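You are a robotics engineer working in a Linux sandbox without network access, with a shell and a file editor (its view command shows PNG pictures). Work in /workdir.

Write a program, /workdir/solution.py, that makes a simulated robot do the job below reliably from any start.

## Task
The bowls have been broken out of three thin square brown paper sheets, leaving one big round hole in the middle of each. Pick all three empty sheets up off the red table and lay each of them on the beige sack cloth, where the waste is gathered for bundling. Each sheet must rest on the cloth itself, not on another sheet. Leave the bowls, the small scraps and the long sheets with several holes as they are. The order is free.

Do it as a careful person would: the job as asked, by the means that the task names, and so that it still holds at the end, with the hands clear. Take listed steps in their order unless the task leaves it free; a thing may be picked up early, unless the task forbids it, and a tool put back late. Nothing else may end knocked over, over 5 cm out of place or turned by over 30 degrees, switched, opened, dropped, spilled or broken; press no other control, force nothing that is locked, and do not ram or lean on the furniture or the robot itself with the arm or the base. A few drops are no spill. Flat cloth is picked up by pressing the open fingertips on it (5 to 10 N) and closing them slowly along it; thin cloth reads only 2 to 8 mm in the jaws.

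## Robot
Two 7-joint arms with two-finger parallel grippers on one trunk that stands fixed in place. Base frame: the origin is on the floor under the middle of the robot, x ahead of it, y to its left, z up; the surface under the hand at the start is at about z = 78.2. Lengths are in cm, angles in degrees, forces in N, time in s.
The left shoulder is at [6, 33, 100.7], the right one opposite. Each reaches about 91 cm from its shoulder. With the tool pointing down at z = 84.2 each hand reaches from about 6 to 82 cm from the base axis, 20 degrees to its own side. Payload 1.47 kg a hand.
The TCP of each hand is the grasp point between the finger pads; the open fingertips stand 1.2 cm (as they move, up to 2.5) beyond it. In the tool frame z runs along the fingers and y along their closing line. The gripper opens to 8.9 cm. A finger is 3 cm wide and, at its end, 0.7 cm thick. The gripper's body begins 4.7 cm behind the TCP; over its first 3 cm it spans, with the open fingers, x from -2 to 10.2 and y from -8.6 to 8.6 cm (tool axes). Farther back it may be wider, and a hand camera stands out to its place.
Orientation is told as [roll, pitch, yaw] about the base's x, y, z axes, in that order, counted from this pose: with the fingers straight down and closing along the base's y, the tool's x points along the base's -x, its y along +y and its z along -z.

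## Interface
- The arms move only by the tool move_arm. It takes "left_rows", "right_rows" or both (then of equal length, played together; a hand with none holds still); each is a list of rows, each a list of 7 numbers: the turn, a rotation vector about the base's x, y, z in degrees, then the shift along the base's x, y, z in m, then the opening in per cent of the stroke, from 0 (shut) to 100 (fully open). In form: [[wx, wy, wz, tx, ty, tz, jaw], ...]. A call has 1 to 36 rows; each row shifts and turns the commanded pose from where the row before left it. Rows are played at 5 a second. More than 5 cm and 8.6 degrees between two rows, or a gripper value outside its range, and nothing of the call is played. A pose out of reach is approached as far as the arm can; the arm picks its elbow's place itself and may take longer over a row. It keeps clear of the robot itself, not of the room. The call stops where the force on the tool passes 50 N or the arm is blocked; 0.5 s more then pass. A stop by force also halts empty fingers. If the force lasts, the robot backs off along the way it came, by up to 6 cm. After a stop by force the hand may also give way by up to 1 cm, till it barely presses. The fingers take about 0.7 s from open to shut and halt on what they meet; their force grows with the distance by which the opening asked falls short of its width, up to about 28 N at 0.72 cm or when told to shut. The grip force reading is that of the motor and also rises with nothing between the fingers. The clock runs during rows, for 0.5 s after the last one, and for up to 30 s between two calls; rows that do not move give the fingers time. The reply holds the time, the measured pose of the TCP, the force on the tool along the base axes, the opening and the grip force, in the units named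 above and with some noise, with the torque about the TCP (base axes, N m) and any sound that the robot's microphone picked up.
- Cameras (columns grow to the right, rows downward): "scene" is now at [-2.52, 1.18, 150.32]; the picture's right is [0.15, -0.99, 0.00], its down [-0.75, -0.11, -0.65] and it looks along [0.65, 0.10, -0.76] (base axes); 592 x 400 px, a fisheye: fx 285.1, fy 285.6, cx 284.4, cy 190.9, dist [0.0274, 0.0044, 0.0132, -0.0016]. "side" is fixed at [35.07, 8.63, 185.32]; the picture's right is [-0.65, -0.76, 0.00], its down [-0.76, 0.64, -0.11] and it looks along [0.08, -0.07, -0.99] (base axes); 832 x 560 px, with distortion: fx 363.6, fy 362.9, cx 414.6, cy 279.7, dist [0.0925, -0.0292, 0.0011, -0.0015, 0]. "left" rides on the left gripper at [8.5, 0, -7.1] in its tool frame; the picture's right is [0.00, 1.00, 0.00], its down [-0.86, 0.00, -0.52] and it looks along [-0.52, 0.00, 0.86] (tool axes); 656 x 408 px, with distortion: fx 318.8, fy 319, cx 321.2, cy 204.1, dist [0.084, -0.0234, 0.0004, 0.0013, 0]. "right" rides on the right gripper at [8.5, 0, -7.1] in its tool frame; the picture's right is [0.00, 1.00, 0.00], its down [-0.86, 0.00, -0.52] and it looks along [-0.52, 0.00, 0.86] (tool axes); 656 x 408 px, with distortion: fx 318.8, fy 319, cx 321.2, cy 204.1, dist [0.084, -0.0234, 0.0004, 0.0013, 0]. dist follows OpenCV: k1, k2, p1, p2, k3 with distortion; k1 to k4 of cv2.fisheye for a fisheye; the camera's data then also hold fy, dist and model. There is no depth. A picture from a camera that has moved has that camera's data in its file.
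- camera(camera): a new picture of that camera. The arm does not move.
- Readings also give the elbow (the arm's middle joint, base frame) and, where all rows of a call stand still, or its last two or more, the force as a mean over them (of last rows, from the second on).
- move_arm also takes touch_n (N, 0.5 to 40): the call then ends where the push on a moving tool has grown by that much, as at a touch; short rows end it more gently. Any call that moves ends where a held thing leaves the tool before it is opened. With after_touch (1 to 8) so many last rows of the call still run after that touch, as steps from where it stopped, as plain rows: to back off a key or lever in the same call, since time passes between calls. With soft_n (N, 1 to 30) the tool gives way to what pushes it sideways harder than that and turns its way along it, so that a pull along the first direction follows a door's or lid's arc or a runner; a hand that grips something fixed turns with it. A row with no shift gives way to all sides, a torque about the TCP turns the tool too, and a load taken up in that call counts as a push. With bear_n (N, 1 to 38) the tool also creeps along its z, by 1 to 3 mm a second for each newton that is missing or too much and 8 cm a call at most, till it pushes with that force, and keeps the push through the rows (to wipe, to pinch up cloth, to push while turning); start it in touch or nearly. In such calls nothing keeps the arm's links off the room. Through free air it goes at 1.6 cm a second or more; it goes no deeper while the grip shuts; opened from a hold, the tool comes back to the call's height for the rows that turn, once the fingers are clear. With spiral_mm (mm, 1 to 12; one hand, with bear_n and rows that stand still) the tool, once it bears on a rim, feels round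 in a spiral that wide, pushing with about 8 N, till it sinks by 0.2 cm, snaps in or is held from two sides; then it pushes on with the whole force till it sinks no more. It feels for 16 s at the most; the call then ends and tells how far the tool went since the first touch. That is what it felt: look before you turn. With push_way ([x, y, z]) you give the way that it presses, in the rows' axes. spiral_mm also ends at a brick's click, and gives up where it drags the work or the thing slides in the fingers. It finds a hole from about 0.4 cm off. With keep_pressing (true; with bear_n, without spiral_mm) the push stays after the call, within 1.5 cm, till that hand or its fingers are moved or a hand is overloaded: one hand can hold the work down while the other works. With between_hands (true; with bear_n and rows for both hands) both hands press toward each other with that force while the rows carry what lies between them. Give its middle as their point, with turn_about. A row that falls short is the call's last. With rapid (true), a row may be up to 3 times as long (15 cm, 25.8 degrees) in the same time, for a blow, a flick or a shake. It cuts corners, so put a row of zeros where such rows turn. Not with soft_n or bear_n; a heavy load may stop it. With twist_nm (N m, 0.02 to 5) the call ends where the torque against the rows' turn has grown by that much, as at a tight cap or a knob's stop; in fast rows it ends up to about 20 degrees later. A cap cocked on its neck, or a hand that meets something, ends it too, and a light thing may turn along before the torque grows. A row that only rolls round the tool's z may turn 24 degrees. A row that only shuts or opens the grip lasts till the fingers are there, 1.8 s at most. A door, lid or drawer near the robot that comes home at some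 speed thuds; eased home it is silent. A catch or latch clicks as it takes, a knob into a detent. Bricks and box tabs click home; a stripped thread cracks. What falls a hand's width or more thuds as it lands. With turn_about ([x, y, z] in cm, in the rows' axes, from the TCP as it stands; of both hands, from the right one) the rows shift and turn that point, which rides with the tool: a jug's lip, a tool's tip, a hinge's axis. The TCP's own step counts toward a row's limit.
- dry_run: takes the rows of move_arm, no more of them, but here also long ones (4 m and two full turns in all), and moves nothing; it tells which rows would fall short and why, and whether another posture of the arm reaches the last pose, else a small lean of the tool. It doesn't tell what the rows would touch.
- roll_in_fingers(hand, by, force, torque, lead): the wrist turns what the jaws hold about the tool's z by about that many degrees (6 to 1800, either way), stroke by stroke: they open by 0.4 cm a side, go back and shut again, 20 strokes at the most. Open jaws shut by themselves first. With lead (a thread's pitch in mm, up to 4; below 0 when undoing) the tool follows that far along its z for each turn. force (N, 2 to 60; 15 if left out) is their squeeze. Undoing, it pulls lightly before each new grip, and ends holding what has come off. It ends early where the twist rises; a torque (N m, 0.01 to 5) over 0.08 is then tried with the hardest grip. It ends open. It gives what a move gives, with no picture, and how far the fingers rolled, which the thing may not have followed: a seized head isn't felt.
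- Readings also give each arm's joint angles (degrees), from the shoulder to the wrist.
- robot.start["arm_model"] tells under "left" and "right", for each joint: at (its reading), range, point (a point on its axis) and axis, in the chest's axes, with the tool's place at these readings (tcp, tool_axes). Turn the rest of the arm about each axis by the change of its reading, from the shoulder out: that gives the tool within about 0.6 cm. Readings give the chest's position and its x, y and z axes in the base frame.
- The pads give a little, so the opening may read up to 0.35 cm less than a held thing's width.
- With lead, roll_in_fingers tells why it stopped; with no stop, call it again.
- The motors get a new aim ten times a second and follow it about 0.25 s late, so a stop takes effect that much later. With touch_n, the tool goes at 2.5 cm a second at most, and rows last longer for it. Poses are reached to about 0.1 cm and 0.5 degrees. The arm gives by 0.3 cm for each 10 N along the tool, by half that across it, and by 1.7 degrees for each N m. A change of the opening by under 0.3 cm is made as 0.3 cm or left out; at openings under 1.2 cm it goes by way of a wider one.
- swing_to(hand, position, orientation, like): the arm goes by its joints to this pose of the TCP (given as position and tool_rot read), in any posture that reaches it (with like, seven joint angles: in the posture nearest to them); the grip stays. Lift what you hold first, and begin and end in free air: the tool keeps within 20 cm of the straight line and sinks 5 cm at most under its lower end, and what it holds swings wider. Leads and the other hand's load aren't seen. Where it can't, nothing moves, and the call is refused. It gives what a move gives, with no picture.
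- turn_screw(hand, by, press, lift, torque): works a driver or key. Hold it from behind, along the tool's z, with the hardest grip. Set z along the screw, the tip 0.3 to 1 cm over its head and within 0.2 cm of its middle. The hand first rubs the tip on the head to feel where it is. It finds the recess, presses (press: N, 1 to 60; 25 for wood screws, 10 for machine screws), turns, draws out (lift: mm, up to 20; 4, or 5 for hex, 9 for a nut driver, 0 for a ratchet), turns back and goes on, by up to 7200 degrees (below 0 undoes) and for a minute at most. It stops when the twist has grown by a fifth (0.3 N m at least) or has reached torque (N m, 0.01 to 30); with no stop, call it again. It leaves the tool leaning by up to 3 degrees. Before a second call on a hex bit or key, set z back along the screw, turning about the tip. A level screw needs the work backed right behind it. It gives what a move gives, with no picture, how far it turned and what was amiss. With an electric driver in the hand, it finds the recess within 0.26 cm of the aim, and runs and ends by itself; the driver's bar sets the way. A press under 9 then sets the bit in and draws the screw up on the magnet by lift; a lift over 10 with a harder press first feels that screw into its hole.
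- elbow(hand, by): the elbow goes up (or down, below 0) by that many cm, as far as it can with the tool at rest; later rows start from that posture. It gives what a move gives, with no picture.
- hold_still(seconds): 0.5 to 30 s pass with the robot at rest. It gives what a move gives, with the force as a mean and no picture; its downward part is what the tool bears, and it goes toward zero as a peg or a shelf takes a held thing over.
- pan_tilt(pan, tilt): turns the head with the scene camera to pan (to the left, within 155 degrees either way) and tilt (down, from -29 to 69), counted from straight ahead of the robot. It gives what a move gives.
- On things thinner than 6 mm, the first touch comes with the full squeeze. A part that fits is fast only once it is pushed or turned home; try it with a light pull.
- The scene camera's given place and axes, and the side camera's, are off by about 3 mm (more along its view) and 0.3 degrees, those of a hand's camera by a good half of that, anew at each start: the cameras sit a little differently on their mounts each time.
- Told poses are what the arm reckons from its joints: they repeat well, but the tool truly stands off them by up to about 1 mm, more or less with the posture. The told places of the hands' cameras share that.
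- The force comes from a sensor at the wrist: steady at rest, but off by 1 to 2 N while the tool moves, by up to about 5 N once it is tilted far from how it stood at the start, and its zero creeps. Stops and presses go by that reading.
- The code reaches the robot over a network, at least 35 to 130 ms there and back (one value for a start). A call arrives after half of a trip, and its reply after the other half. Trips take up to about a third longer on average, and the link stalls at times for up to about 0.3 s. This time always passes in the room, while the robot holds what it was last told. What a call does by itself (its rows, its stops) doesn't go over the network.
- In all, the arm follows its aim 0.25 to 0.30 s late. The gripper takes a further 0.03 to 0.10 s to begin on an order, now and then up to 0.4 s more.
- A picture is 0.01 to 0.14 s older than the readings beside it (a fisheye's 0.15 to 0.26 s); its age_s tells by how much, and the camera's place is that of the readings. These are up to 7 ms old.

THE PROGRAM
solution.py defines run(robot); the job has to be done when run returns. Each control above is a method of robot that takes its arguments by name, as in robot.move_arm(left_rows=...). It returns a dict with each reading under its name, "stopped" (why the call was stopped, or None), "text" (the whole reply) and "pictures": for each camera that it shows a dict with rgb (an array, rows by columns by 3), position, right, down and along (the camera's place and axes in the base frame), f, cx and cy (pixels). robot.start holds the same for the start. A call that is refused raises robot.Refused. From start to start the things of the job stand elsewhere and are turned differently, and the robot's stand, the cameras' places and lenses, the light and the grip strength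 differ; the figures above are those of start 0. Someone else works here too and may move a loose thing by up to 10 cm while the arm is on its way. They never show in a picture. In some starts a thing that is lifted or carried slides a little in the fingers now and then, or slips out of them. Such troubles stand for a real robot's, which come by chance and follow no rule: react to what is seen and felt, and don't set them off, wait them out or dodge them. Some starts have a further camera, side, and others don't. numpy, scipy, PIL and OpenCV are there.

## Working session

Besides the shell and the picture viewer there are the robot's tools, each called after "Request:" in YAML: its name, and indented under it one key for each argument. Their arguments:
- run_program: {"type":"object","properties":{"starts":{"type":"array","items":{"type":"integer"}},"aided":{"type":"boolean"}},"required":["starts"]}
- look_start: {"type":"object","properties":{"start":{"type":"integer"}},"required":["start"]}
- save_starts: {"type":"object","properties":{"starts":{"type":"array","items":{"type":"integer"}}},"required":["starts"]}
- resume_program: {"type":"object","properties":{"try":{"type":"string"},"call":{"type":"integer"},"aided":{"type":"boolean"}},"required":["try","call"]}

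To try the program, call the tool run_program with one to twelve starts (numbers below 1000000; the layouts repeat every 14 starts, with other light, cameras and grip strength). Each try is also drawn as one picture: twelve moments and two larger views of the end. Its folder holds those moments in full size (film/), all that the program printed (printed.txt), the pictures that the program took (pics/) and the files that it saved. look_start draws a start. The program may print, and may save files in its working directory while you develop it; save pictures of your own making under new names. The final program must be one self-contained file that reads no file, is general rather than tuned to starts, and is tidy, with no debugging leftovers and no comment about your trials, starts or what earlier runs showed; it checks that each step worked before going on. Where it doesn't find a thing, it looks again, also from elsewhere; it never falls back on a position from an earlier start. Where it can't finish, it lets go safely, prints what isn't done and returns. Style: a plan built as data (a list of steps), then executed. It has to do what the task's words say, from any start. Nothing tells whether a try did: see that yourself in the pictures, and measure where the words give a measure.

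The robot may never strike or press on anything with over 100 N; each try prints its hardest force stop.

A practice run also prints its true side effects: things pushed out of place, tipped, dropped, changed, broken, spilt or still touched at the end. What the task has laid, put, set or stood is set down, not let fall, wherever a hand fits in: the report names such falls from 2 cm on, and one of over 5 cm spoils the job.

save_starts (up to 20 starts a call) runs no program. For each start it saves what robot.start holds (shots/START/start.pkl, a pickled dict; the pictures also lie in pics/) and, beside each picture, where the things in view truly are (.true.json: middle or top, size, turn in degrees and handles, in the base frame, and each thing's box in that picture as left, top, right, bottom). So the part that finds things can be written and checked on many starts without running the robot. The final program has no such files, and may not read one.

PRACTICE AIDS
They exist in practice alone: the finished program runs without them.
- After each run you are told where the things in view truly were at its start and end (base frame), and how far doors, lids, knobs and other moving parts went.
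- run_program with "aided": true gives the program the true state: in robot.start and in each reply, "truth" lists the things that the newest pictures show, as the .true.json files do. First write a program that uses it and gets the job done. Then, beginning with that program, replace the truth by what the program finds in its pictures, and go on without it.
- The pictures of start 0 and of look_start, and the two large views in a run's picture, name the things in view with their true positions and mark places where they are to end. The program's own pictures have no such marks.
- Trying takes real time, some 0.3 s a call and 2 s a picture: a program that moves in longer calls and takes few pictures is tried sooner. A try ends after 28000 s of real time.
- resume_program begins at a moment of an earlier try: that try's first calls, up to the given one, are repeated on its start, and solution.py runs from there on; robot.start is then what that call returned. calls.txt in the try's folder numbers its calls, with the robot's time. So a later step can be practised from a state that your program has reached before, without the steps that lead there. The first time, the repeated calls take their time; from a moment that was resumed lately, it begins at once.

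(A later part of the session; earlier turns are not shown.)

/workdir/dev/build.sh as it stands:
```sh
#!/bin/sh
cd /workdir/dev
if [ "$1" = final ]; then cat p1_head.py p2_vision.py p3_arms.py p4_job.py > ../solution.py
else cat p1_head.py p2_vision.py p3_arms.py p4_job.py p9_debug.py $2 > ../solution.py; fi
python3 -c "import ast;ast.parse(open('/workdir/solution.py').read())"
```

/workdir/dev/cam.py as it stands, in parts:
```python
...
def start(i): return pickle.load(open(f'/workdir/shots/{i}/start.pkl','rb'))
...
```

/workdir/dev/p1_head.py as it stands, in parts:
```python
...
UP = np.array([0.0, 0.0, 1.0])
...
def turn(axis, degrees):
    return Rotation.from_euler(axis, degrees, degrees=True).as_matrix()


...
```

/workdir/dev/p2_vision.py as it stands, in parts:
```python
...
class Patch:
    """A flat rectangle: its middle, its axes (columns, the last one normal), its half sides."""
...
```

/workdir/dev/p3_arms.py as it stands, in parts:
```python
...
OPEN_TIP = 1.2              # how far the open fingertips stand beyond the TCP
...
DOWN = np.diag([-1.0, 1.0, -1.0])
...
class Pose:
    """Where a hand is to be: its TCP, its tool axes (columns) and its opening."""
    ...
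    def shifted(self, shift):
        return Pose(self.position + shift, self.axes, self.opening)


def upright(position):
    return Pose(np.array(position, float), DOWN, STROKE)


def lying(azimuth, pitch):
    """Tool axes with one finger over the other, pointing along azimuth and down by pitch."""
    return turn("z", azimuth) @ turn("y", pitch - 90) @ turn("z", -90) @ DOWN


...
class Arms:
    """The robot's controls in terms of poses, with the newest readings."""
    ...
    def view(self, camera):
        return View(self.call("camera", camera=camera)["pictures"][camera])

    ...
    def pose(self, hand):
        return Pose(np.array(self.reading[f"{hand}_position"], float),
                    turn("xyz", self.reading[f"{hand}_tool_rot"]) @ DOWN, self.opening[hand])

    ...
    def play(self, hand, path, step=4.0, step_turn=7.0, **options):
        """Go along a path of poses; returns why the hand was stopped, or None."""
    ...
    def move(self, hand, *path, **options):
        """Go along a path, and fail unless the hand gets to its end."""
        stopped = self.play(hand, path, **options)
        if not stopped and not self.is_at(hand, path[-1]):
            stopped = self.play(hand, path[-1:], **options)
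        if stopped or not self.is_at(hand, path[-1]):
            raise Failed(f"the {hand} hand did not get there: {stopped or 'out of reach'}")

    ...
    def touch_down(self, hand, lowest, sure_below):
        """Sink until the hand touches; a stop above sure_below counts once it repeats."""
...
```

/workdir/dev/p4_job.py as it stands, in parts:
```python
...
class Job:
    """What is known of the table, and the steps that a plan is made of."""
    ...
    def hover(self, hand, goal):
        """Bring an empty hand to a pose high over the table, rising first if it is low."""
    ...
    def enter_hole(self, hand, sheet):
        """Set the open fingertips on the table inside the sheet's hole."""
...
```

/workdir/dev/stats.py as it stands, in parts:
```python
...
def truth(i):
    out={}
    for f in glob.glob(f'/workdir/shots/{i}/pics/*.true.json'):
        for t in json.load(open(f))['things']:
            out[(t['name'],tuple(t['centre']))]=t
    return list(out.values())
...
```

```bash
cd /workdir/dev; grep -B7 ' take \[' ../runs/009_start1/printed.txt | grep '^      \. ' | cut -c1-150; grep -A9 ' inspect \[' ../runs/009_start1/printed.txt | grep '^      \. ' | cut -c1-150
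cat > kin.py <<'E'
import pickle,numpy as np
from scipy.spatial.transform import Rotation as Ro
from scipy.optimize import least_squares
exec(open('/workdir/dev/p1_head.py').read()); exec(open('/workdir/dev/p2_vision.py').read());exec(open('/workdir/dev/p3_arms.py').read())
S=pickle.load(open('/workdir/shots/0/start.pkl','rb'))
M={k:np.array(v,float) for k,v in S['arm_model']['right'].items()}
C=np.array(S['chest position'])
def fk(q):
    R=np.eye(3); t=np.zeros(3); pts=[];ax=[]
    for i in range(7):
        pts.append(R@M['point'][i]+t+C); ax.append(R@M['axis'][i])
        a=M['axis'][i]/np.linalg.norm(M['axis'][i])
        Ri=Ro.from_rotvec(a*np.radians(q[i]-M['at'][i])).as_matrix()
        t=R@(M['point'][i]-Ri@M['point'][i])+t; R=R@Ri
    return R@M['tcp']+t+C, R@M['tool_axes'].T, np.array(pts), np.array(ax)
def err(q,p,A):
    t,R,pts,ax=fk(q)
    e=np.r_[p-t,30*Ro.from_matrix(A@R.T).as_rotvec()]
    J=np.vstack([np.cross(ax,t-pts).T,30*ax.T])*np.pi/180
    return e,J
def ik(p,A,q,n=60,pull=None):
    q=np.array(q,float)
    for _ in range(n):
        e,J=err(q,p,A)
        if np.abs(e).max()<0.01: return q
        d=J.T@np.linalg.solve(J@J.T+1e-4*np.eye(6),e)
        q+=d*min(1,15/np.abs(d).max())
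    return None
def family(p,A,q0,step=6):
    q0=ik(p,A,q0)
    if q0 is None: return []
    out=[q0]
    for sg in(1,-1):
        q=q0.copy(); prev=None
        for _ in range(90):
            n=np.linalg.svd(err(q,p,A)[1])[2][-1]
            if prev is None: n=n*np.sign(n[0])*sg
            elif n@prev<0: n=-n
            prev=n; q=ik(p,A,q+step*n,10)
            if q is None or margin(q)<0: break
            out=out+[q] if sg>0 else [q]+out
    return out
def margin(q): return np.minimum(q-M['range'][:,0],M['range'][:,1]-q).min()
if __name__=='__main__':
    np.set_printoptions(precision=0,suppress=True,linewidth=200)
    print(fk([127,28,-41,137,-70,45,61])[0],fk([127,28,-41,137,-70,45,61])[2])
    for p,az in (((20.5,10,79),15),((20.5,2,79),0),((21.5,12,79),40)):
        print(p,az)
        for q in family(np.array(p),lying(az,30),[127,28,-41,137,-70,45,61])[::4]:
            pts=fk(q)[2]; print('  ',q,'elbow',pts[3],'wrist',pts[4],'m',round(margin(q)))
E
python3 kin.py
```

```text
      . 28.3 r [16.33, -3.49, 87.22] [60.1, -0.1, -68.3] F[0.4, 0.3, 0.5] w4.0 q[65, -27, 40, 170, -69, 46, 49]  
      . 30.6 r [16.34, -3.69, 81.23] [60.1, -0.1, -68.2] F[0.0, 0.5, 0.3] w4.0 q[56, -5, 48, 166, -86, 56, 70]  
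      . 32.3 r [19.8, -2.15, 78.94] [59.7, 0.2, -68.7] F[0.0, 0.3, 0.4] w4.0 q[51, 6, 43, 163, -100, 61, 75]  
      . 35.3 r [19.79, -2.12, 83.89] [75.3, 0.1, -68.3] F[0.0, 0.3, 0.0] w1.12 q[58, 8, 48, 164, -95, 80, 78]  
      . 36.4 r [19.79, -2.12, 83.88] [75.3, 0.1, -68.3] F[0.0, 0.5, 0.1] w0.21 q[58, 8, 48, 164, -95, 80, 78]  
      . 38.2 r [21.09, -2.16, 86.84] [74.8, -0.1, -68.3] F[0.0, 0.4, 0.2] w0.21 q[55, -7, 47, 166, -93, 68, 71]  
      . 108.7 lS [18.09, 59.93, 108.01] [0.1, 0.0, -0.2] F[-0.2, 0.1, 0.3] w8.89 q[47, -88, -35, 122, -52, 133, -175]  
      . 115.9 r [17.3, 15.93, 87.31] [60.1, 0.0, -76.8] F[-0.1, 0.3, 0.1] w4.0 q[-29, -28, 122, 128, -57, 45, 40]  
      . 117.8 r [17.19, 15.9, 81.2] [60.1, 0.0, -76.9] F[0.4, 0.2, 0.2] w4.0 q[-52, -30, 147, 126, -68, 49, 52]  
      . 120.2 r [20.92, 16.78, 78.91] [60.0, -0.1, -77.4] F[0.4, 0.3, 0.0] w4.0 q[-55, -35, 145, 124, -70, 43, 54]  
      . 123.2 r [20.85, 16.69, 83.89] [74.7, 0.1, -76.8] F[0.1, 0.5, -0.3] w1.12 q[-60, -32, 156, 124, -80, 64, 61]  
      . 124.2 r [20.85, 16.68, 83.88] [74.7, 0.1, -76.8] F[-0.2, 0.3, -0.2] w0.21 q[-60, -32, 156, 124, -80, 64, 61]  
      . 125.2 r [22.2, 16.71, 86.95] [75.1, -0.1, -77.2] F[0.1, 0.5, 0.0] w0.21 q[-54, -29, 147, 125, -79, 61, 57]  
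      . 46.1 r [71.14, -40.01, 89.21] [70.2, 0.1, -112.2] F[0.4, 0.3, 0.1] w0.21 q[0, 24, -2, 116, -145, 33, 68]  
      . 47.7 r [70.99, -39.92, 85.83] [70.0, 0.1, -112.7] F[0.3, 0.4, 0.2] w0.21 q[0, 28, -1, 116, -146, 37, 70]  
      . 48.7 r [70.98, -39.92, 85.83] [70.0, 0.1, -112.7] F[0.2, 0.2, 0.3] w1.2 q[0, 28, -1, 116, -146, 37, 70]  
      . 50.7 r [71.05, -39.98, 83.62] [54.2, -0.5, -112.8] F[0.7, 0.2, 0.1] w2.47 q[0, 31, -7, 107, -129, 15, 53]  
      . 53.2 r [71.12, -40.0, 81.5] [54.0, -0.1, -112.8] F[0.5, -0.3, 2.1] w2.73 q[-1, 34, -5, 106, -133, 17, 57] touch 
      . 55.6 r [66.82, -38.2, 82.96] [54.0, -0.1, -112.8] F[0.4, 0.0, 0.0] w2.76 q[1, 25, -4, 117, -133, 20, 58]  
      . 57.0 r [64.18, -37.14, 92.98] [54.0, -0.1, -112.8] F[0.2, 0.1, 0.2] w2.76 q[4, 9, -9, 125, -112, 15, 35]  
      . 133.1 r [52.05, -33.16, 88.85] [70.1, -0.4, -109.9] F[0.1, 0.2, 0.1] w0.21 q[-96, 21, 104, 158, -141, 59, 55]  
      . 135.5 r [52.02, -33.37, 85.86] [70.0, 0.1, -110.4] F[0.1, 0.2, -0.1] w0.21 q[-76, 15, 85, 158, -143, 60, 64]  
      . 136.5 r [52.03, -33.37, 85.73] [70.0, 0.1, -110.4] F[0.2, 0.4, -0.1] w1.2 q[-75, 16, 84, 158, -143, 61, 64]  
      . 138.5 r [52.12, -33.24, 83.77] [54.2, 0.0, -110.2] F[0.4, 0.1, 0.3] w2.68 q[-81, 17, 84, 151, -133, 40, 50]  
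      . 141.1 r [52.14, -33.22, 81.49] [54.2, 0.1, -110.2] F[0.3, 0.3, 0.2] w2.68 q[-72, 23, 75, 151, -136, 47, 50] touch 
      . 143.5 r [47.86, -31.76, 83.05] [54.2, 0.1, -110.2] F[0.4, 0.2, 0.0] w2.68 q[-96, 16, 102, 158, -132, 43, 54]  
      . 144.7 r [45.1, -30.62, 92.89] [54.1, 0.1, -110.2] F[0.3, 0.0, -0.1] w2.68 q[-122, 44, 134, 166, -107, 52, 20]  
[25.  7. 79.] [[  6. -33. 101.]
 [  6. -33. 101.]
 [ -2. -22. 127.]
 [ -2. -17. 125.]
 [  8.   2.  97.]
 [  8.   2.  97.]
 [ 12.   6.  86.]]
(20.5, 10, 79) 15
   [  11.  114.   79.  145. -172.  141.   15.] elbow [ 31. -23.  88.] wrist [ 3. -2. 93.] m 3
   [  14.  103.   81.  144. -155.  137.   28.] elbow [ 32. -21.  93.] wrist [ 3. -2. 94.] m 15
   [  16.   91.   81.  143. -140.  131.   39.] elbow [ 33. -20.  99.] wrist [ 4. -1. 96.] m 27
   [  19.   77.   79.  141. -127.  121.   49.] elbow [ 32. -19. 106.] wrist [ 4.  0. 96.] m 40
   [  23.   62.   74.  139. -116.  109.   55.] elbow [ 28. -18. 113.] wrist [ 4.  1. 97.] m 42
   [  30.   47.   67.  138. -108.   96.   60.] elbow [ 24. -17. 119.] wrist [ 4.  2. 97.] m 43
   [  40.   35.   56.  138. -101.   83.   63.] elbow [ 18. -17. 123.] wrist [ 4.  2. 97.] m 43
   [ 53.  27.  42. 137. -96.  74.  64.] elbow [ 13. -17. 125.] wrist [ 4.  2. 97.] m 44
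   [ 69.  23.  26. 137. -93.  67.  64.] elbow [ 10. -17. 126.] wrist [ 4.  2. 97.] m 44
   [ 85.  21.   9. 137. -90.  61.  65.] elbow [  7. -18. 126.] wrist [ 4.  2. 97.] m 44
   [101.  21.  -8. 137. -87.  56.  65.] elbow [  4. -18. 126.] wrist [ 4.  2. 97.] m 44
   [117.  23. -24. 137. -84.  50.  64.] elbow [  1. -18. 126.] wrist [ 4.  2. 97.] m 44
   [132.  27. -40. 138. -80.  43.  63.] elbow [ -3. -18. 125.] wrist [ 4.  2. 97.] m 43
   [146.  34. -54. 138. -73.  34.  60.] elbow [ -7. -19. 123.] wrist [ 4.  2. 97.] m 29
   [155.  44. -65. 140. -61.  24.  54.] elbow [-12. -20. 120.] wrist [ 4.  1. 97.] m 20
   [161.  53. -69. 142. -46.  16.  43.] elbow [-16. -21. 117.] wrist [ 4. -0. 96.] m 14
   [165.  59. -70. 144. -28.  12.  30.] elbow [-18. -21. 114.] wrist [ 3. -1. 95.] m 10
   [167.  64. -69. 145.  -9.  10.  16.] elbow [-19. -22. 112.] wrist [ 3. -2. 93.] m 8
   [169.  69. -68. 145.   9.  10.   2.] elbow [-21. -23. 109.] wrist [ 2. -3. 92.] m 6
   [171.  74. -66. 144.  28.  12. -12.] elbow [-22. -24. 107.] wrist [ 1. -3. 90.] m 4
   [174.  81. -66. 142.  46.  16. -25.] elbow [-23. -25. 103.] wrist [ 0. -3. 89.] m 1
(20.5, 2, 79) 0
   [  12.  117.   80.  150. -165.  159.   29.] elbow [ 30. -23.  87.] wrist [ 1. -5. 95.] m 1
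   [  14.  109.   83.  148. -147.  155.   42.] elbow [ 32. -21.  91.] wrist [ 2. -4. 96.] m 9
   [  15.   98.   84.  146. -131.  149.   54.] elbow [ 32. -20.  96.] wrist [ 2. -2. 97.] m 20
   [  18.   85.   83.  145. -117.  138.   63.] elbow [ 32. -19. 103.] wrist [ 3. -1. 97.] m 33
   [  20.   70.   80.  143. -106.  125.   68.] elbow [ 30. -18. 110.] wrist [ 3. -1. 97.] m 38
   [ 25.  54.  74. 143. -97. 110.  71.] elbow [ 26. -18. 117.] wrist [ 3. -0. 98.] m 38
   [ 32.  40.  66. 142. -90.  96.  72.] elbow [ 21. -18. 122.] wrist [ 3. -0. 98.] m 39
   [ 43.  29.  54. 143. -85.  84.  72.] elbow [ 15. -18. 125.] wrist [ 3. -0. 98.] m 38
   [ 57.  22.  39. 143. -81.  76.  71.] elbow [ 11. -19. 126.] wrist [ 3. -0. 98.] m 38
   [ 73.  19.  23. 143. -77.  70.  70.] elbow [  8. -19. 127.] wrist [ 3. -1. 98.] m 38
   [ 90.  17.   6. 143. -75.  65.  69.] elbow [  6. -19. 127.] wrist [ 3. -1. 97.] m 38
   [106.  17. -10. 144. -72.  61.  68.] elbow [  3. -20. 127.] wrist [ 3. -1. 97.] m 37
   [122.  19. -27. 144. -69.  56.  66.] elbow [  1. -20. 127.] wrist [ 3. -1. 97.] m 37
   [138.  23. -43. 145. -64.  51.  63.] elbow [ -3. -20. 126.] wrist [ 3. -1. 97.] m 36
   [152.  29. -56. 146. -57.  43.  59.] elbow [ -7. -21. 125.] wrist [ 2. -2. 97.] m 23
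   [163.  39. -65. 147. -45.  35.  51.] elbow [-12. -22. 122.] wrist [ 2. -3. 96.] m 12
   [169.  49. -69. 149. -29.  29.  39.] elbow [-16. -24. 119.] wrist [ 2. -4. 96.] m 6
   [173.  57. -70. 150. -11.  26.  26.] elbow [-19. -25. 115.] wrist [ 1. -5. 94.] m 2
(21.5, 12, 79) 40
   [ -10.  107.   71.  154. -175.  106.    2.] elbow [ 34. -33.  91.] wrist [10. -7. 92.] m 0
   [  -6.   92.   74.  153. -163.  103.   14.] elbow [ 36. -31.  98.] wrist [11. -7. 93.] m 12
   [  -1.   76.   75.  152. -152.   97.   27.] elbow [ 35. -28. 106.] wrist [11. -6. 94.] m 23
   [   4.   60.   74.  150. -142.   88.   38.] elbow [ 32. -26. 114.] wrist [11. -5. 95.] m 31
   [  11.   45.   70.  149. -135.   78.   48.] elbow [ 27. -24. 120.] wrist [11. -4. 96.] m 32
   [  22.   32.   60.  147. -130.   68.   56.] elbow [ 21. -22. 124.] wrist [10. -3. 97.] m 34
   [  36.   23.   47.  146. -128.   60.   62.] elbow [ 16. -21. 126.] wrist [10. -2. 97.] m 35
   [  52.   19.   31.  145. -126.   55.   66.] elbow [ 12. -21. 127.] wrist [10. -2. 97.] m 36
   [  69.   17.   15.  145. -126.   51.   69.] elbow [ 10. -20. 127.] wrist [10. -2. 97.] m 36
   [  86.   16.   -2.  144. -125.   47.   72.] elbow [  7. -20. 127.] wrist [ 9. -1. 98.] m 37
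   [ 102.   17.  -18.  144. -125.   43.   75.] elbow [  5. -19. 127.] wrist [ 9. -1. 98.] m 37
   [ 119.   20.  -34.  143. -125.   38.   79.] elbow [  2. -19. 127.] wrist [ 9. -0. 98.] m 38
   [ 134.   26.  -50.  142. -125.   32.   85.] elbow [ -2. -19. 125.] wrist [ 8.  0. 98.] m 39
   [ 146.   36.  -61.  140. -128.   23.   95.] elbow [ -7. -18. 123.] wrist [ 8.  1. 98.] m 29
   [ 153.   47.  -67.  137. -134.   14.  110.] elbow [-12. -18. 119.] wrist [ 6.  3. 98.] m 22
   [ 156.   56.  -69.  134. -145.    9.  127.] elbow [-15. -18. 115.] wrist [ 4.  4. 97.] m 19
   [ 158.   62.  -69.  132. -158.    5.  146.] elbow [-17. -19. 113.] wrist [ 3.  4. 95.] m 17
   [ 160.   67.  -68.  130. -172.    4.  165.] elbow [-19. -19. 110.] wrist [ 1.  5. 93.] m 3
```

```bash
cd /workdir/dev; cat > e6.py <<'E'

def run(robot):
    job=Job(robot); A=job.arms
    def tr(r,tag):
        s=[(t['centre'],t.get('yaw')) for t in r.get('truth',[]) if 'pressed' in t['name'] and t['centre'][1]<-5]
        print(tag,r['right_position'],r['right_force'],s)
    job.table=78.2
    job.enter_hole('right',Patch(np.array([35.4,-47,78.45]),turn('z',30)))
    z=job.table+OPEN_TIP-0.15
    def go(x,y,step):
        A.play('right',[upright([x,y,z])],step=step)
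        tr(A.reading,f'to {x},{y}')
    p=A.pose('right').position
    go(p[0],p[1],1)
    go(p[0],-43,1.0); go(p[0],-20,1.2); go(p[0]+8,-20,1.2); go(p[0]+8,-47,2.0); go(36,-47,1.0); go(30,-47,1.0); go(30,-30,1.5);go(36,-30,1.5); go(40,-20,1.5);go(28,-20,1.0); go(25,-20,1.0)
    A.view('right'); tr(A.reading,'end')
    A.play('right',[upright([26.2,-20,z+0.2])],step=1); tr(A.reading,'back')
    A.play('right',[upright([26.2,-20,z+4])],step=1); tr(A.reading,'up')
    A.view('right'); tr(A.reading,'end')
E
./build.sh debug e6.py
```

```text
(no output)
```

Request:
run_program:
  starts: [1]
  aided: true

```text
start 1: the program ran to its end; ended at 37 s after 23 calls; force stops 0; side effects: none; picture: runs/010_start1/film.png
truly, at the start (base frame, cm): pressed paper sheet middle [33.8, 31.7, 78.5], turned 104.0 degrees; sack cloth middle [75.7, -25.9, 79.0], its own corners [[64.3, 5.0, 78.3], [49.2, -39.8, 78.5], [86.3, -57.5, 79.4], [102.5, -9.9, 78.8]], 94% lying open; pressed paper sheet middle [33.0, 2.6, 78.4], turned -79.0 degrees; pressed paper sheet middle [35.4, -47.0, 78.5], turned -60.0 degrees; paper offcut middle [56.3, 21.8, 78.7], turned -89.0 degrees; paper offcut middle [59.6, 19.4, 78.5], turned -86.0 degrees; paper offcut middle [60.1, 23.7, 78.7], turned -90.0 degrees; long paper trimming middle [58.6, 26.0, 79.2], its own corners [[51.8, 31.6, 79.0], [55.0, 27.0, 79.6], [66.0, 21.0, 78.5], [52.9, 32.5, 78.9]], 100% lying open; paper offcut middle [55.2, 27.3, 78.5], turned -90.0 degrees; paper offcut middle [58.4, 27.4, 78.9], turned -89.0 degrees; paper offcut middle [57.4, 28.0, 78.7], turned -90.0 degrees; paper offcut middle [65.4, 26.3, 80.6], turned -90.0 degrees; paper offcut middle [57.0, 31.6, 80.9], turned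 -99.0 degrees; paper offcut middle [56.6, 32.9, 78.4], turned -90.0 degrees; long paper trimming middle [69.6, 32.7, 81.6], its own corners [[68.2, 39.4, 80.7], [65.4, 28.7, 81.7], [71.2, 27.4, 82.0], [70.9, 36.2, 81.4]], 100% lying open; foil paper bowl middle [65.9, 36.2, 79.9], turned -60.0 degrees
truly, at the end (base frame, cm): pressed paper sheet middle [33.8, 31.7, 78.5], turned 104.0 degrees; sack cloth middle [75.6, -26.0, 78.9], its own corners [[64.3, 5.0, 78.3], [48.9, -40.6, 78.5], [86.3, -57.5, 79.4], [102.5, -9.9, 78.8]], 95% lying open; pressed paper sheet middle [33.0, 2.6, 78.4], turned -79.0 degrees; pressed paper sheet middle [27.0, -23.6, 78.5], turned -53.0 degrees; paper offcut middle [56.3, 21.8, 78.7], turned -89.0 degrees; paper offcut middle [59.6, 19.4, 78.5], turned -86.0 degrees; paper offcut middle [60.1, 23.7, 78.7], turned -90.0 degrees; long paper trimming middle [58.6, 26.0, 79.2], its own corners [[51.8, 31.6, 79.0], [55.0, 27.0, 79.6], [66.0, 21.0, 78.5], [52.9, 32.5, 78.9]], 100% lying open; paper offcut middle [55.2, 27.3, 78.5], turned -90.0 degrees; paper offcut middle [58.4, 27.4, 78.9], turned -89.0 degrees; paper offcut middle [57.4, 28.0, 78.7], turned -90.0 degrees; paper offcut middle [65.4, 26.3, 80.6], turned -90.0 degrees; paper offcut middle [57.0, 31.6, 80.9], turned -99.0 degrees; paper offcut middle [56.6, 32.9, 78.4], turned -90.0 degrees; long paper trimming middle [69.6, 32.7, 81.6], its own corners [[68.2, 39.4, 80.7], [65.4, 28.7, 81.7], [71.2, 27.4, 82.0], [70.9, 36.2, 81.4]], 100% lying open; foil paper bowl middle [65.9, 36.2, 79.9], turned -60.0 degrees
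 -95, 140, -64, 57, -116]  
to 43.07,-20 [42.77, -19.62, 79.07] [-4.3, 0.6, 7.8] [([43.2, -24.8, 79.0], -59.0)]
      . 18.8 r [43.3, -47.02, 79.36] [0.9, 0.0, 0.0] F[-0.3, 3.1, 5.3] w9.0 q[75, -56, -94, 138, -67, 63, -155]  
to 43.07,-47 [43.3, -47.02, 79.36] [-0.3, 3.1, 5.3] [([44.4, -45.0, 78.5], -47.0)]
      . 21.0 r [36.19, -47.18, 79.35] [-0.7, 0.0, -0.3] F[3.4, 0.3, 6.8] w9.05 q[57, -56, -86, 151, -69, 63, -156]  
to 36,-47 [36.19, -47.18, 79.35] [3.4, 0.3, 6.8] [([37.6, -45.5, 78.5], -48.0)]
      . 23.0 r [29.94, -47.04, 79.26] [0.0, -0.1, 0.0] F[3.4, -0.2, 6.9] w9.07 q[39, -59, -80, 161, -70, 64, -162]  
to 30,-47 [29.94, -47.04, 79.26] [3.4, -0.2, 6.9] [([31.5, -45.0, 78.5], -49.0)]
      . 26.0 r [29.91, -30.18, 79.36] [-1.0, 0.0, -0.1] F[-1.4, -6.5, 12.4] w9.0 q[63, -52, -70, 169, -64, 57, -129]  
to 30,-30 [29.91, -30.18, 79.36] [-1.4, -6.5, 12.4] [([31.9, -31.6, 78.5], -52.0)]
      . 27.6 r [35.74, -29.73, 79.1] [0.9, 0.2, 0.0] F[-5.0, -0.4, 8.5] w9.07 q[78, -46, -82, 158, -63, 53, -130]  
to 36,-30 [35.74, -29.73, 79.1] [-5.0, -0.4, 8.5] [([37.1, -31.6, 78.5], -53.0)]
      . 29.8 r [40.08, -20.2, 79.35] [-0.6, 0.0, -0.2] F[-5.0, -5.9, 13.8] w9.05 q[110, -40, -92, 146, -57, 50, -118]  
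to 40,-20 [40.08, -20.2, 79.35] [-5.0, -5.9, 13.8] [([40.3, -23.7, 78.5], -56.0)]
      . 33.0 r [28.37, -19.74, 79.2] [0.5, -0.2, 0.2] F[3.3, 0.1, 6.6] w9.13 q[89, -44, -72, 166, -60, 50, -108]  
to 28,-20 [28.37, -19.74, 79.2] [3.3, 0.1, 6.6] [([29.4, -23.6, 78.5], -53.0)]
      . 34.4 r [24.94, -19.99, 79.19] [0.6, -0.2, 0.2] F[3.7, -1.0, 7.1] w9.13 q[83, -49, -66, 172, -60, 52, -106]  
to 25,-20 [24.94, -19.99, 79.19] [3.7, -1.0, 7.1] [([26.1, -23.8, 78.5], -53.0)]
      TRUTH right [((26.1, -23.8, 78.5), -53.0, 0), ((33.0, 2.6, 78.4), -79.0, 0), ((33.8, 31.7, 78.5), 104.0, 0)] [[75.6, -26.0, 78.9]]
end [24.94, -19.99, 79.19] [3.7, -1.0, 7.1] [([26.1, -23.8, 78.5], -53.0)]
      . 35.5 r [25.9, -20.02, 79.36] [-0.2, 0.4, 0.3] F[-1.8, 0.6, 5.1] w9.0 q[85, -48, -67, 170, -59, 53, -107]  
back [25.9, -20.02, 79.36] [-1.8, 0.6, 5.1] [([27.0, -23.7, 78.5], -53.0)]
      . 36.9 r [26.23, -20.08, 83.23] [-0.1, 0.0, -0.3] F[0.1, 0.2, 0.0] w8.89 q[82, -55, -57, 168, -52, 62, -109]  
up [26.23, -20.08, 83.23] [0.1, 0.2, 0.0] [([27.0, -23.6, 78.5], -53.0)]
      TRUTH right [((27.0, -23.6, 78.5), -53.0, 0), ((33.0, 2.6, 78.4), -79.0, 0), ((33.8, 31.7, 78.5), 104.0, 0)] [[75.6, -26.0, 78.9]]
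end [26.23, -20.08, 83.23] [0.1, 0.2, 0.0] [([27.0, -23.6, 78.5], -53.0)]
```

```bash
cd /workdir; cut -c1-170 runs/010_start1/printed.txt | head -18; ls runs/010_start1/pics runs/010_start1/film
```

```text
      . 1.5 rS [37.38, -46.98, 97.14] [0.2, 0.0, -0.1] F[-0.1, 0.3, 0.1] w8.89 q[55, -60, -58, 136, -47, 88, -161]  
      TRUTH right [((33.0, 2.6, 78.4), -79.0, 0), ((33.8, 31.7, 78.5), 104.0, 0), ((35.4, -47.0, 78.5), -60.0, 0)] [[75.7, -25.9, 79.0]]
   1.5 measure_sheet [3.0] ->  P(35.0,-46.8,78.4 y29 t0) dry=0
      . 3.6 r [35.02, -46.82, 80.94] [0.1, 0.1, -0.1] F[0.2, 0.3, 0.0] w8.89 q[53, -62, -81, 152, -69, 69, -156]  
      . 5.7 r [35.06, -46.76, 79.43] [-0.3, 0.0, -0.1] F[-0.1, -0.2, 0.6] w8.89 q[55, -61, -85, 152, -72, 67, -155] touch 
      . 6.6 r [35.07, -46.74, 79.43] [-0.2, 0.0, -0.1] F[-0.2, 0.3, 0.6] w8.89 q[55, -61, -85, 152, -72, 67, -155] touch 
   6.6 enter_hole [] ->  table 78.23 dry=0
      . 7.5 r [35.08, -46.77, 79.41] [0.0, 0.0, 0.1] F[-0.2, 1.7, 3.3] w8.89 q[55, -61, -85, 152, -71, 67, -156]  
to 35.07,-46.74 [35.08, -46.77, 79.41] [-0.2, 1.7, 3.3] [([35.4, -47.0, 78.5], -60.0)]
      . 8.8 r [35.11, -43.18, 79.4] [-0.4, 0.0, -0.1] F[0.1, -2.0, 4.7] w9.0 q[58, -60, -83, 155, -71, 66, -149]  
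to 35.07,-43 [35.11, -43.18, 79.4] [0.1, -2.0, 4.7] [([35.3, -45.4, 78.5], -60.0)]
      . 13.4 r [35.13, -20.08, 79.39] [-0.4, -0.1, -0.3] F[-1.0, -7.4, 13.1] w9.05 q[102, -50, -84, 154, -65, 57, -109]  
to 35.07,-20 [35.13, -20.08, 79.39] [-1.0, -7.4, 13.1] [([35.6, -24.6, 79.0], -60.0)]
      . 15.4 r [42.77, -19.62, 79.07] [0.6, 0.0, 0.5] F[-4.3, 0.6, 7.8] w9.13 q[114, -50, -95, 140, -64, 57, -116]  
to 43.07,-20 [42.77, -19.62, 79.07] [-4.3, 0.6, 7.8] [([43.2, -24.8, 79.0], -59.0)]
      . 18.8 r [43.3, -47.02, 79.36] [0.9, 0.0, 0.0] F[-0.3, 3.1, 5.3] w9.0 q[75, -56, -94, 138, -67, 63, -155]  
to 43.07,-47 [43.3, -47.02, 79.36] [-0.3, 3.1, 5.3] [([44.4, -45.0, 78.5], -47.0)]
      . 21.0 r [36.19, -47.18, 79.35] [-0.7, 0.0, -0.3] F[3.4, 0.3, 6.8] w9.05 q[57, -56, -86, 151, -69, 63, -156]  
runs/010_start1/film:
00_0s.png
01_6s.png
02_6s.png
03_13s.png
04_13s.png
05_19s.png
06_19s.png
07_26s.png
08_26s.png
09_33s.png
10_33s.png
11_37s.png

runs/010_start1/pics:
000_left.json
000_left.png
000_right.json
000_right.png
000_scene.json
000_scene.png
000_side.json
000_side.png
002_right.json
002_right.png
004_right.json
004_right.png
008_right.json
008_right.png
025_right.json
025_right.png
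028_right.json
028_right.png
```

```bash
cd /workdir; python3 - <<'E'
from PIL import Image
a=Image.open('runs/010_start1/pics/008_right.png').convert('RGB'); b=Image.open('runs/010_start1/pics/025_right.png').convert('RGB')
W=Image.new('RGB',(1312,1000))
W.paste(a,(0,0)); W.paste(b,(656,0))
W.paste(a.crop((130,120,290,264)).resize((656,590),Image.LANCZOS),(0,410))
W.paste(b.crop((130,120,290,264)).resize((656,590),Image.LANCZOS),(656,410))
W.save('dev/v.png')
E
```

```text
(no output)
```

View /workdir/dev/v.png

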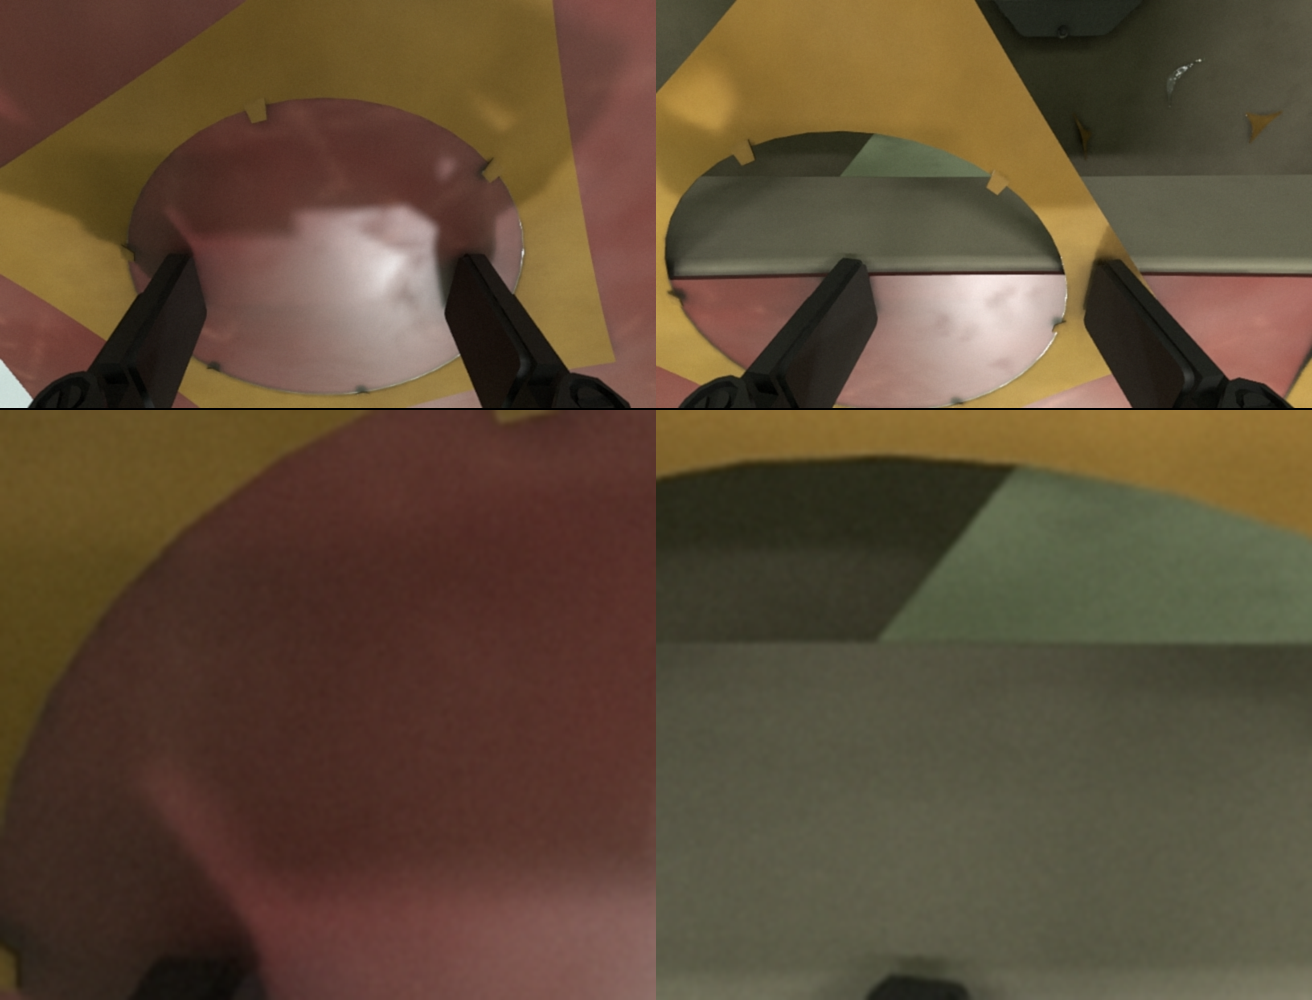

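```bash
cd /workdir/dev; cat > e6.py <<'E'

def run(robot):
    Arms.call=_call
    job=Job(robot); A=job.arms
    def sh():
        t=[t for t in A.reading['truth'] if 'pressed' in t['name'] and t['centre'][1]<-9][0]
        return np.array(t['centre']),t.get('yaw')
    job.hover('right',upright([37,-45,97])); A.view('right')
    k=0
    for opening,yaw,pen,step in [(0,0,0.05,1.2),(0,0,0.05,1.2),(0,-90,0.05,1.2),(0,-90,0.05,1.2),(4,-90,0.05,1.2),(4,-90,0.05,1.2),(4,-90,0.15,1.2),(4,-90,0.15,1.2),(0,-90,0.15,1.2),(0,-90,0.15,1.2),(0,0,0.15,1.2),(0,0,0.15,1.2),(8.87,0,0.0,1.2),(8.87,0,0.0,1.2),(8.87,0,0.05,0.5),(8.87,0,0.05,0.5)]:
        c,y0=sh(); ax=turn('z',yaw)@DOWN
        P=lambda x,y,z:Pose(np.array([x,y,z],float),ax,opening)
        A.move('right',P(c[0],c[1],83.5)); A.move('right',P(c[0],c[1],81.2))
        A.touch_down('right',77.5,-99); z=A.pose('right').position[2]
        goal=-17 if c[1]<-35 else -52
        A.play('right',[P(c[0],c[1],z-pen),P(37,goal,z-pen)],step=step)
        d,y1=sh(); p=A.pose('right').position
        print(opening,yaw,pen,step,'z',z,'from',c[:2],y0,'lag',(d-p)[:2].round(1),'sz',d[2],y1,'tz',p[2],'F',A.reading['right_force'],A.reading['clock'])
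        A.play('right',[A.pose('right').shifted(3*UP)],step=1.5)
E
./build.sh debug e6.py
```

```text
(no output)
```

Request:
run_program:
  starts: [1]
  aided: true

```text
start 1: the program ran to its end; ended at 200 s after 100 calls; force stops 1, the hardest at 50 N; side effects: none; picture: runs/011_start1/film.png
truly, at the start (base frame, cm): pressed paper sheet middle [33.8, 31.7, 78.5], turned 104.0 degrees; sack cloth middle [75.7, -25.9, 79.0], its own corners [[64.3, 5.0, 78.3], [49.2, -39.8, 78.5], [86.3, -57.5, 79.4], [102.5, -9.9, 78.8]], 94% lying open; pressed paper sheet middle [33.0, 2.6, 78.4], turned -79.0 degrees; pressed paper sheet middle [35.4, -47.0, 78.5], turned -60.0 degrees; paper offcut middle [56.3, 21.8, 78.7], turned -89.0 degrees; paper offcut middle [59.6, 19.4, 78.5], turned -86.0 degrees; paper offcut middle [60.1, 23.7, 78.7], turned -90.0 degrees; long paper trimming middle [58.6, 26.0, 79.2], its own corners [[51.8, 31.6, 79.0], [55.0, 27.0, 79.6], [66.0, 21.0, 78.5], [52.9, 32.5, 78.9]], 100% lying open; paper offcut middle [55.2, 27.3, 78.5], turned -90.0 degrees; paper offcut middle [58.4, 27.4, 78.9], turned -89.0 degrees; paper offcut middle [57.4, 28.0, 78.7], turned -90.0 degrees; paper offcut middle [65.4, 26.3, 80.6], turned -90.0 degrees; paper offcut middle [57.0, 31.6, 80.9], turned -99.0 degrees; paper offcut middle [56.6, 32.9, 78.4], turned -90.0 degrees; long paper trimming middle [69.6, 32.7, 81.6], its own corners [[68.2, 39.4, 80.7], [65.4, 28.7, 81.7], [71.2, 27.4, 82.0], [70.9, 36.2, 81.4]], 100% lying open; foil paper bowl middle [65.9, 36.2, 79.9], turned -60.0 degrees
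truly, at the end (base frame, cm): pressed paper sheet middle [33.8, 31.7, 78.5], turned 104.0 degrees; sack cloth middle [75.7, -25.9, 79.0], its own corners [[64.3, 5.0, 78.3], [49.2, -39.8, 78.5], [86.3, -57.5, 79.4], [102.5, -9.9, 78.8]], 94% lying open; pressed paper sheet middle [33.0, 2.6, 78.4], turned -79.0 degrees; pressed paper sheet middle [37.2, -29.4, 78.5], turned -80.0 degrees; paper offcut middle [56.3, 21.8, 78.7], turned -89.0 degrees; paper offcut middle [59.6, 19.4, 78.5], turned -86.0 degrees; paper offcut middle [60.1, 23.7, 78.7], turned -90.0 degrees; long paper trimming middle [58.6, 26.0, 79.2], its own corners [[51.8, 31.6, 79.0], [55.0, 27.0, 79.6], [66.0, 21.0, 78.5], [52.9, 32.5, 78.9]], 100% lying open; paper offcut middle [55.2, 27.3, 78.5], turned -90.0 degrees; paper offcut middle [58.4, 27.4, 78.9], turned -89.0 degrees; paper offcut middle [57.4, 28.0, 78.7], turned -90.0 degrees; paper offcut middle [65.4, 26.3, 80.6], turned -90.0 degrees; paper offcut middle [57.0, 31.6, 80.9], turned -99.0 degrees; paper offcut middle [56.6, 32.9, 78.4], turned -90.0 degrees; long paper trimming middle [69.6, 32.7, 81.6], its own corners [[68.2, 39.4, 80.7], [65.4, 28.7, 81.7], [71.2, 27.4, 82.0], [70.9, 36.2, 81.4]], 100% lying open; foil paper bowl middle [65.9, 36.2, 79.9], turned -60.0 degrees
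0 0 0.05 1.2 z 80.66 from [ 35.4 -47. ] -60.0 lag [ 0.3 -7.1] sz 78.5 -57.0 tz 80.76 F [-0.6, -2.4, 6.9] 13.5
0 0 0.05 1.2 z 80.65 from [ 37.2 -24.2] -57.0 lag [0.2 6.9] sz 78.5 -57.0 tz 80.77 F [0.1, 1.9, 5.5] 24.4
0 -90 0.05 1.2 z 80.66 from [ 37.2 -45.1] -57.0 lag [ 0.1 -5.4] sz 78.5 -57.0 tz 80.64 F [-1.1, -1.1, 2.7] 37.4
0 -90 0.05 1.2 z 80.64 from [ 37.1 -22.4] -57.0 lag [-0.3  5.2] sz 78.5 -56.0 tz 80.65 F [-0.1, 2.4, 3.8] 48.5
4 -90 0.05 1.2 z 80.61 from [ 36.8 -46.8] -57.0 lag [-0.1 -5.3] sz 78.5 -61.0 tz 80.72 F [0.7, -0.8, 3.3] 59.6
4 -90 0.05 1.2 z 80.61 from [ 36.9 -22.3] -61.0 lag [0.5 5.9] sz 78.5 -65.0 tz 80.75 F [0.0, 2.3, 6.4] 70.7
4 -90 0.15 1.2 z 80.64 from [ 37.3 -46.2] -65.0 lag [ 0.1 -5. ] sz 78.5 -67.0 tz 80.61 F [-1.0, -2.5, 6.6] 81.9
4 -90 0.15 1.2 z 80.64 from [ 37.1 -22. ] -67.0 lag [0.2 4.7] sz 78.5 -67.0 tz 80.6 F [0.3, 2.3, 5.9] 93.2
0 -90 0.15 1.2 z 80.63 from [ 37.1 -47.3] -68.0 lag [ 0.  -5.4] sz 78.5 -68.0 tz 80.62 F [1.1, -0.3, 1.5] 103.9
0 -90 0.15 1.2 z 80.63 from [ 37.  -27.3] -68.0 lag [1.3 5.5] sz 78.5 -79.0 tz 80.74 F [-0.3, 2.6, 9.2] 114.3
0 0 0.15 1.2 z 80.64 from [ 38.2 -46.6] -80.0 lag [ 0.5 -6.4] sz 78.5 -78.0 tz 80.68 F [-0.2, -2.4, 6.9] 127.5
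0 0 0.15 1.2 z 80.63 from [ 37.4 -23.6] -78.0 lag [0.2 6.1] sz 78.5 -79.0 tz 80.73 F [-0.7, 2.3, 7.9] 139.2
8.87 0 0.0 1.2 z 79.42 from [ 37.1 -45.9] -80.0 lag [  0.2 -18.6] sz 78.5 -81.0 tz 79.42 F [-0.2, 0.1, 0.3] 151.2
8.87 0 0.0 1.2 z 79.45 from [ 37.2 -35.5] -81.0 lag [ -3.6 -16.2] sz 78.5 -80.0 tz 79.46 F [0.3, 0.0, -0.1] 162.0
8.87 0 0.05 0.5 z 79.43 from [ 33.5 -33.2] -80.0 lag [-0.   2.7] sz 78.5 -79.0 tz 79.44 F [0.3, 1.3, 3.1] 177.9
8.87 0 0.05 0.5 z 79.43 from [ 37.  -49.4] -79.0 lag [  0.2 -12.4] sz 78.5 -80.0 tz 79.52 F [-0.5, -0.9, 3.5] 198.3
```

```bash
cd /workdir; cat runs/011_start1/printed.txt
```

```text
0 0 0.05 1.2 z 80.66 from [ 35.4 -47. ] -60.0 lag [ 0.3 -7.1] sz 78.5 -57.0 tz 80.76 F [-0.6, -2.4, 6.9] 13.5
0 0 0.05 1.2 z 80.65 from [ 37.2 -24.2] -57.0 lag [0.2 6.9] sz 78.5 -57.0 tz 80.77 F [0.1, 1.9, 5.5] 24.4
0 -90 0.05 1.2 z 80.66 from [ 37.2 -45.1] -57.0 lag [ 0.1 -5.4] sz 78.5 -57.0 tz 80.64 F [-1.1, -1.1, 2.7] 37.4
0 -90 0.05 1.2 z 80.64 from [ 37.1 -22.4] -57.0 lag [-0.3  5.2] sz 78.5 -56.0 tz 80.65 F [-0.1, 2.4, 3.8] 48.5
4 -90 0.05 1.2 z 80.61 from [ 36.8 -46.8] -57.0 lag [-0.1 -5.3] sz 78.5 -61.0 tz 80.72 F [0.7, -0.8, 3.3] 59.6
4 -90 0.05 1.2 z 80.61 from [ 36.9 -22.3] -61.0 lag [0.5 5.9] sz 78.5 -65.0 tz 80.75 F [0.0, 2.3, 6.4] 70.7
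4 -90 0.15 1.2 z 80.64 from [ 37.3 -46.2] -65.0 lag [ 0.1 -5. ] sz 78.5 -67.0 tz 80.61 F [-1.0, -2.5, 6.6] 81.9
4 -90 0.15 1.2 z 80.64 from [ 37.1 -22. ] -67.0 lag [0.2 4.7] sz 78.5 -67.0 tz 80.6 F [0.3, 2.3, 5.9] 93.2
0 -90 0.15 1.2 z 80.63 from [ 37.1 -47.3] -68.0 lag [ 0.  -5.4] sz 78.5 -68.0 tz 80.62 F [1.1, -0.3, 1.5] 103.9
0 -90 0.15 1.2 z 80.63 from [ 37.  -27.3] -68.0 lag [1.3 5.5] sz 78.5 -79.0 tz 80.74 F [-0.3, 2.6, 9.2] 114.3
0 0 0.15 1.2 z 80.64 from [ 38.2 -46.6] -80.0 lag [ 0.5 -6.4] sz 78.5 -78.0 tz 80.68 F [-0.2, -2.4, 6.9] 127.5
0 0 0.15 1.2 z 80.63 from [ 37.4 -23.6] -78.0 lag [0.2 6.1] sz 78.5 -79.0 tz 80.73 F [-0.7, 2.3, 7.9] 139.2
8.87 0 0.0 1.2 z 79.42 from [ 37.1 -45.9] -80.0 lag [  0.2 -18.6] sz 78.5 -81.0 tz 79.42 F [-0.2, 0.1, 0.3] 151.2
8.87 0 0.0 1.2 z 79.45 from [ 37.2 -35.5] -81.0 lag [ -3.6 -16.2] sz 78.5 -80.0 tz 79.46 F [0.3, 0.0, -0.1] 162.0
8.87 0 0.05 0.5 z 79.43 from [ 33.5 -33.2] -80.0 lag [-0.   2.7] sz 78.5 -79.0 tz 79.44 F [0.3, 1.3, 3.1] 177.9
8.87 0 0.05 0.5 z 79.43 from [ 37.  -49.4] -79.0 lag [  0.2 -12.4] sz 78.5 -80.0 tz 79.52 F [-0.5, -0.9, 3.5] 198.3
```

```bash
cd /workdir/dev; python3 - <<'E'
from stats import *
for i in range(0,20):
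    print(i,[ (t['size'],t['centre'][2]) for t in truth(i) if 'pressed' in t['name']])
E
ls ../runs/009_start0/pics | head -40 | tr '\n' ' '
```

```text
0 [([18.1, 18.2, 0.5], 78.5), ([18.3, 17.7, 0.5], 78.4), ([18.0, 17.7, 0.5], 78.5)]
1 [([18.1, 18.2, 0.5], 78.5), ([18.3, 17.7, 0.5], 78.4), ([18.0, 17.7, 0.5], 78.5)]
2 [([18.1, 18.2, 0.5], 78.5), ([18.3, 17.7, 0.5], 78.4), ([18.0, 17.7, 0.5], 78.5)]
3 [([18.1, 18.2, 0.5], 78.5), ([18.3, 17.7, 0.5], 78.4), ([18.0, 17.7, 0.5], 78.5)]
4 [([18.1, 18.2, 0.5], 78.5), ([18.3, 17.7, 0.5], 78.4), ([18.0, 17.7, 0.5], 78.5)]
5 [([18.1, 18.2, 0.5], 78.5), ([18.3, 17.7, 0.5], 78.4), ([18.0, 17.7, 0.5], 78.5)]
6 [([18.1, 18.2, 0.5], 78.5), ([18.3, 17.7, 0.5], 78.4), ([18.0, 17.7, 0.5], 78.5)]
7 [([18.1, 18.2, 0.5], 78.5), ([18.3, 17.7, 0.5], 78.4), ([18.0, 17.7, 0.5], 78.5)]
8 [([18.1, 18.2, 0.5], 78.5), ([18.3, 17.7, 0.5], 78.4), ([18.0, 17.7, 0.5], 78.5)]
9 [([18.1, 18.2, 0.5], 78.5), ([18.3, 17.7, 0.5], 78.4), ([18.0, 17.7, 0.5], 78.5)]
10 [([18.1, 18.2, 0.5], 78.5), ([18.3, 17.7, 0.5], 78.4), ([18.0, 17.7, 0.5], 78.5)]
11 [([18.1, 18.2, 0.5], 78.5), ([18.3, 17.7, 0.5], 78.4), ([18.0, 17.7, 0.5], 78.5)]
12 [([18.1, 18.2, 0.5], 78.5), ([18.3, 17.7, 0.5], 78.4), ([18.0, 17.7, 0.5], 78.5)]
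13 [([18.1, 18.2, 0.5], 78.5), ([18.3, 17.7, 0.5], 78.4), ([18.0, 17.7, 0.5], 78.5)]
14 [([18.1, 18.2, 0.5], 78.5), ([18.3, 17.7, 0.5], 78.4), ([18.0, 17.7, 0.5], 78.5)]
15 [([18.1, 18.2, 0.5], 78.5), ([18.3, 17.7, 0.5], 78.4), ([18.0, 17.7, 0.5], 78.5)]
16 [([18.1, 18.2, 0.5], 78.5), ([18.3, 17.7, 0.5], 78.4), ([18.0, 17.7, 0.5], 78.5)]
17 [([18.1, 18.2, 0.5], 78.5), ([18.3, 17.7, 0.5], 78.4), ([18.0, 17.7, 0.5], 78.5)]
18 [([18.1, 18.2, 0.5], 78.5), ([18.3, 17.7, 0.5], 78.4), ([18.0, 17.7, 0.5], 78.5)]
19 [([18.1, 18.2, 0.5], 78.5), ([18.3, 17.7, 0.5], 78.4), ([18.0, 17.7, 0.5], 78.5)]
000_left.json 000_left.png 000_right.json 000_right.png 000_scene.json 000_scene.png 000_side.json 000_side.png 006_scene.json 006_scene.png 008_right.json 008_right.png 012_right.json 012_right.png 014_right.json 014_right.png 018_right.json 018_right.png 024_right.json 024_right.png 028_right.json 028_right.png 037_scene.json 037_scene.png 052_scene.json 052_scene.png 054_right.json 054_right.png 064_left.json 064_left.png 066_left.json 066_left.png 069_left.json 069_left.png 075_left.json 075_left.png 090_scene.json 090_scene.png 092_right.json 092_right.png 
```

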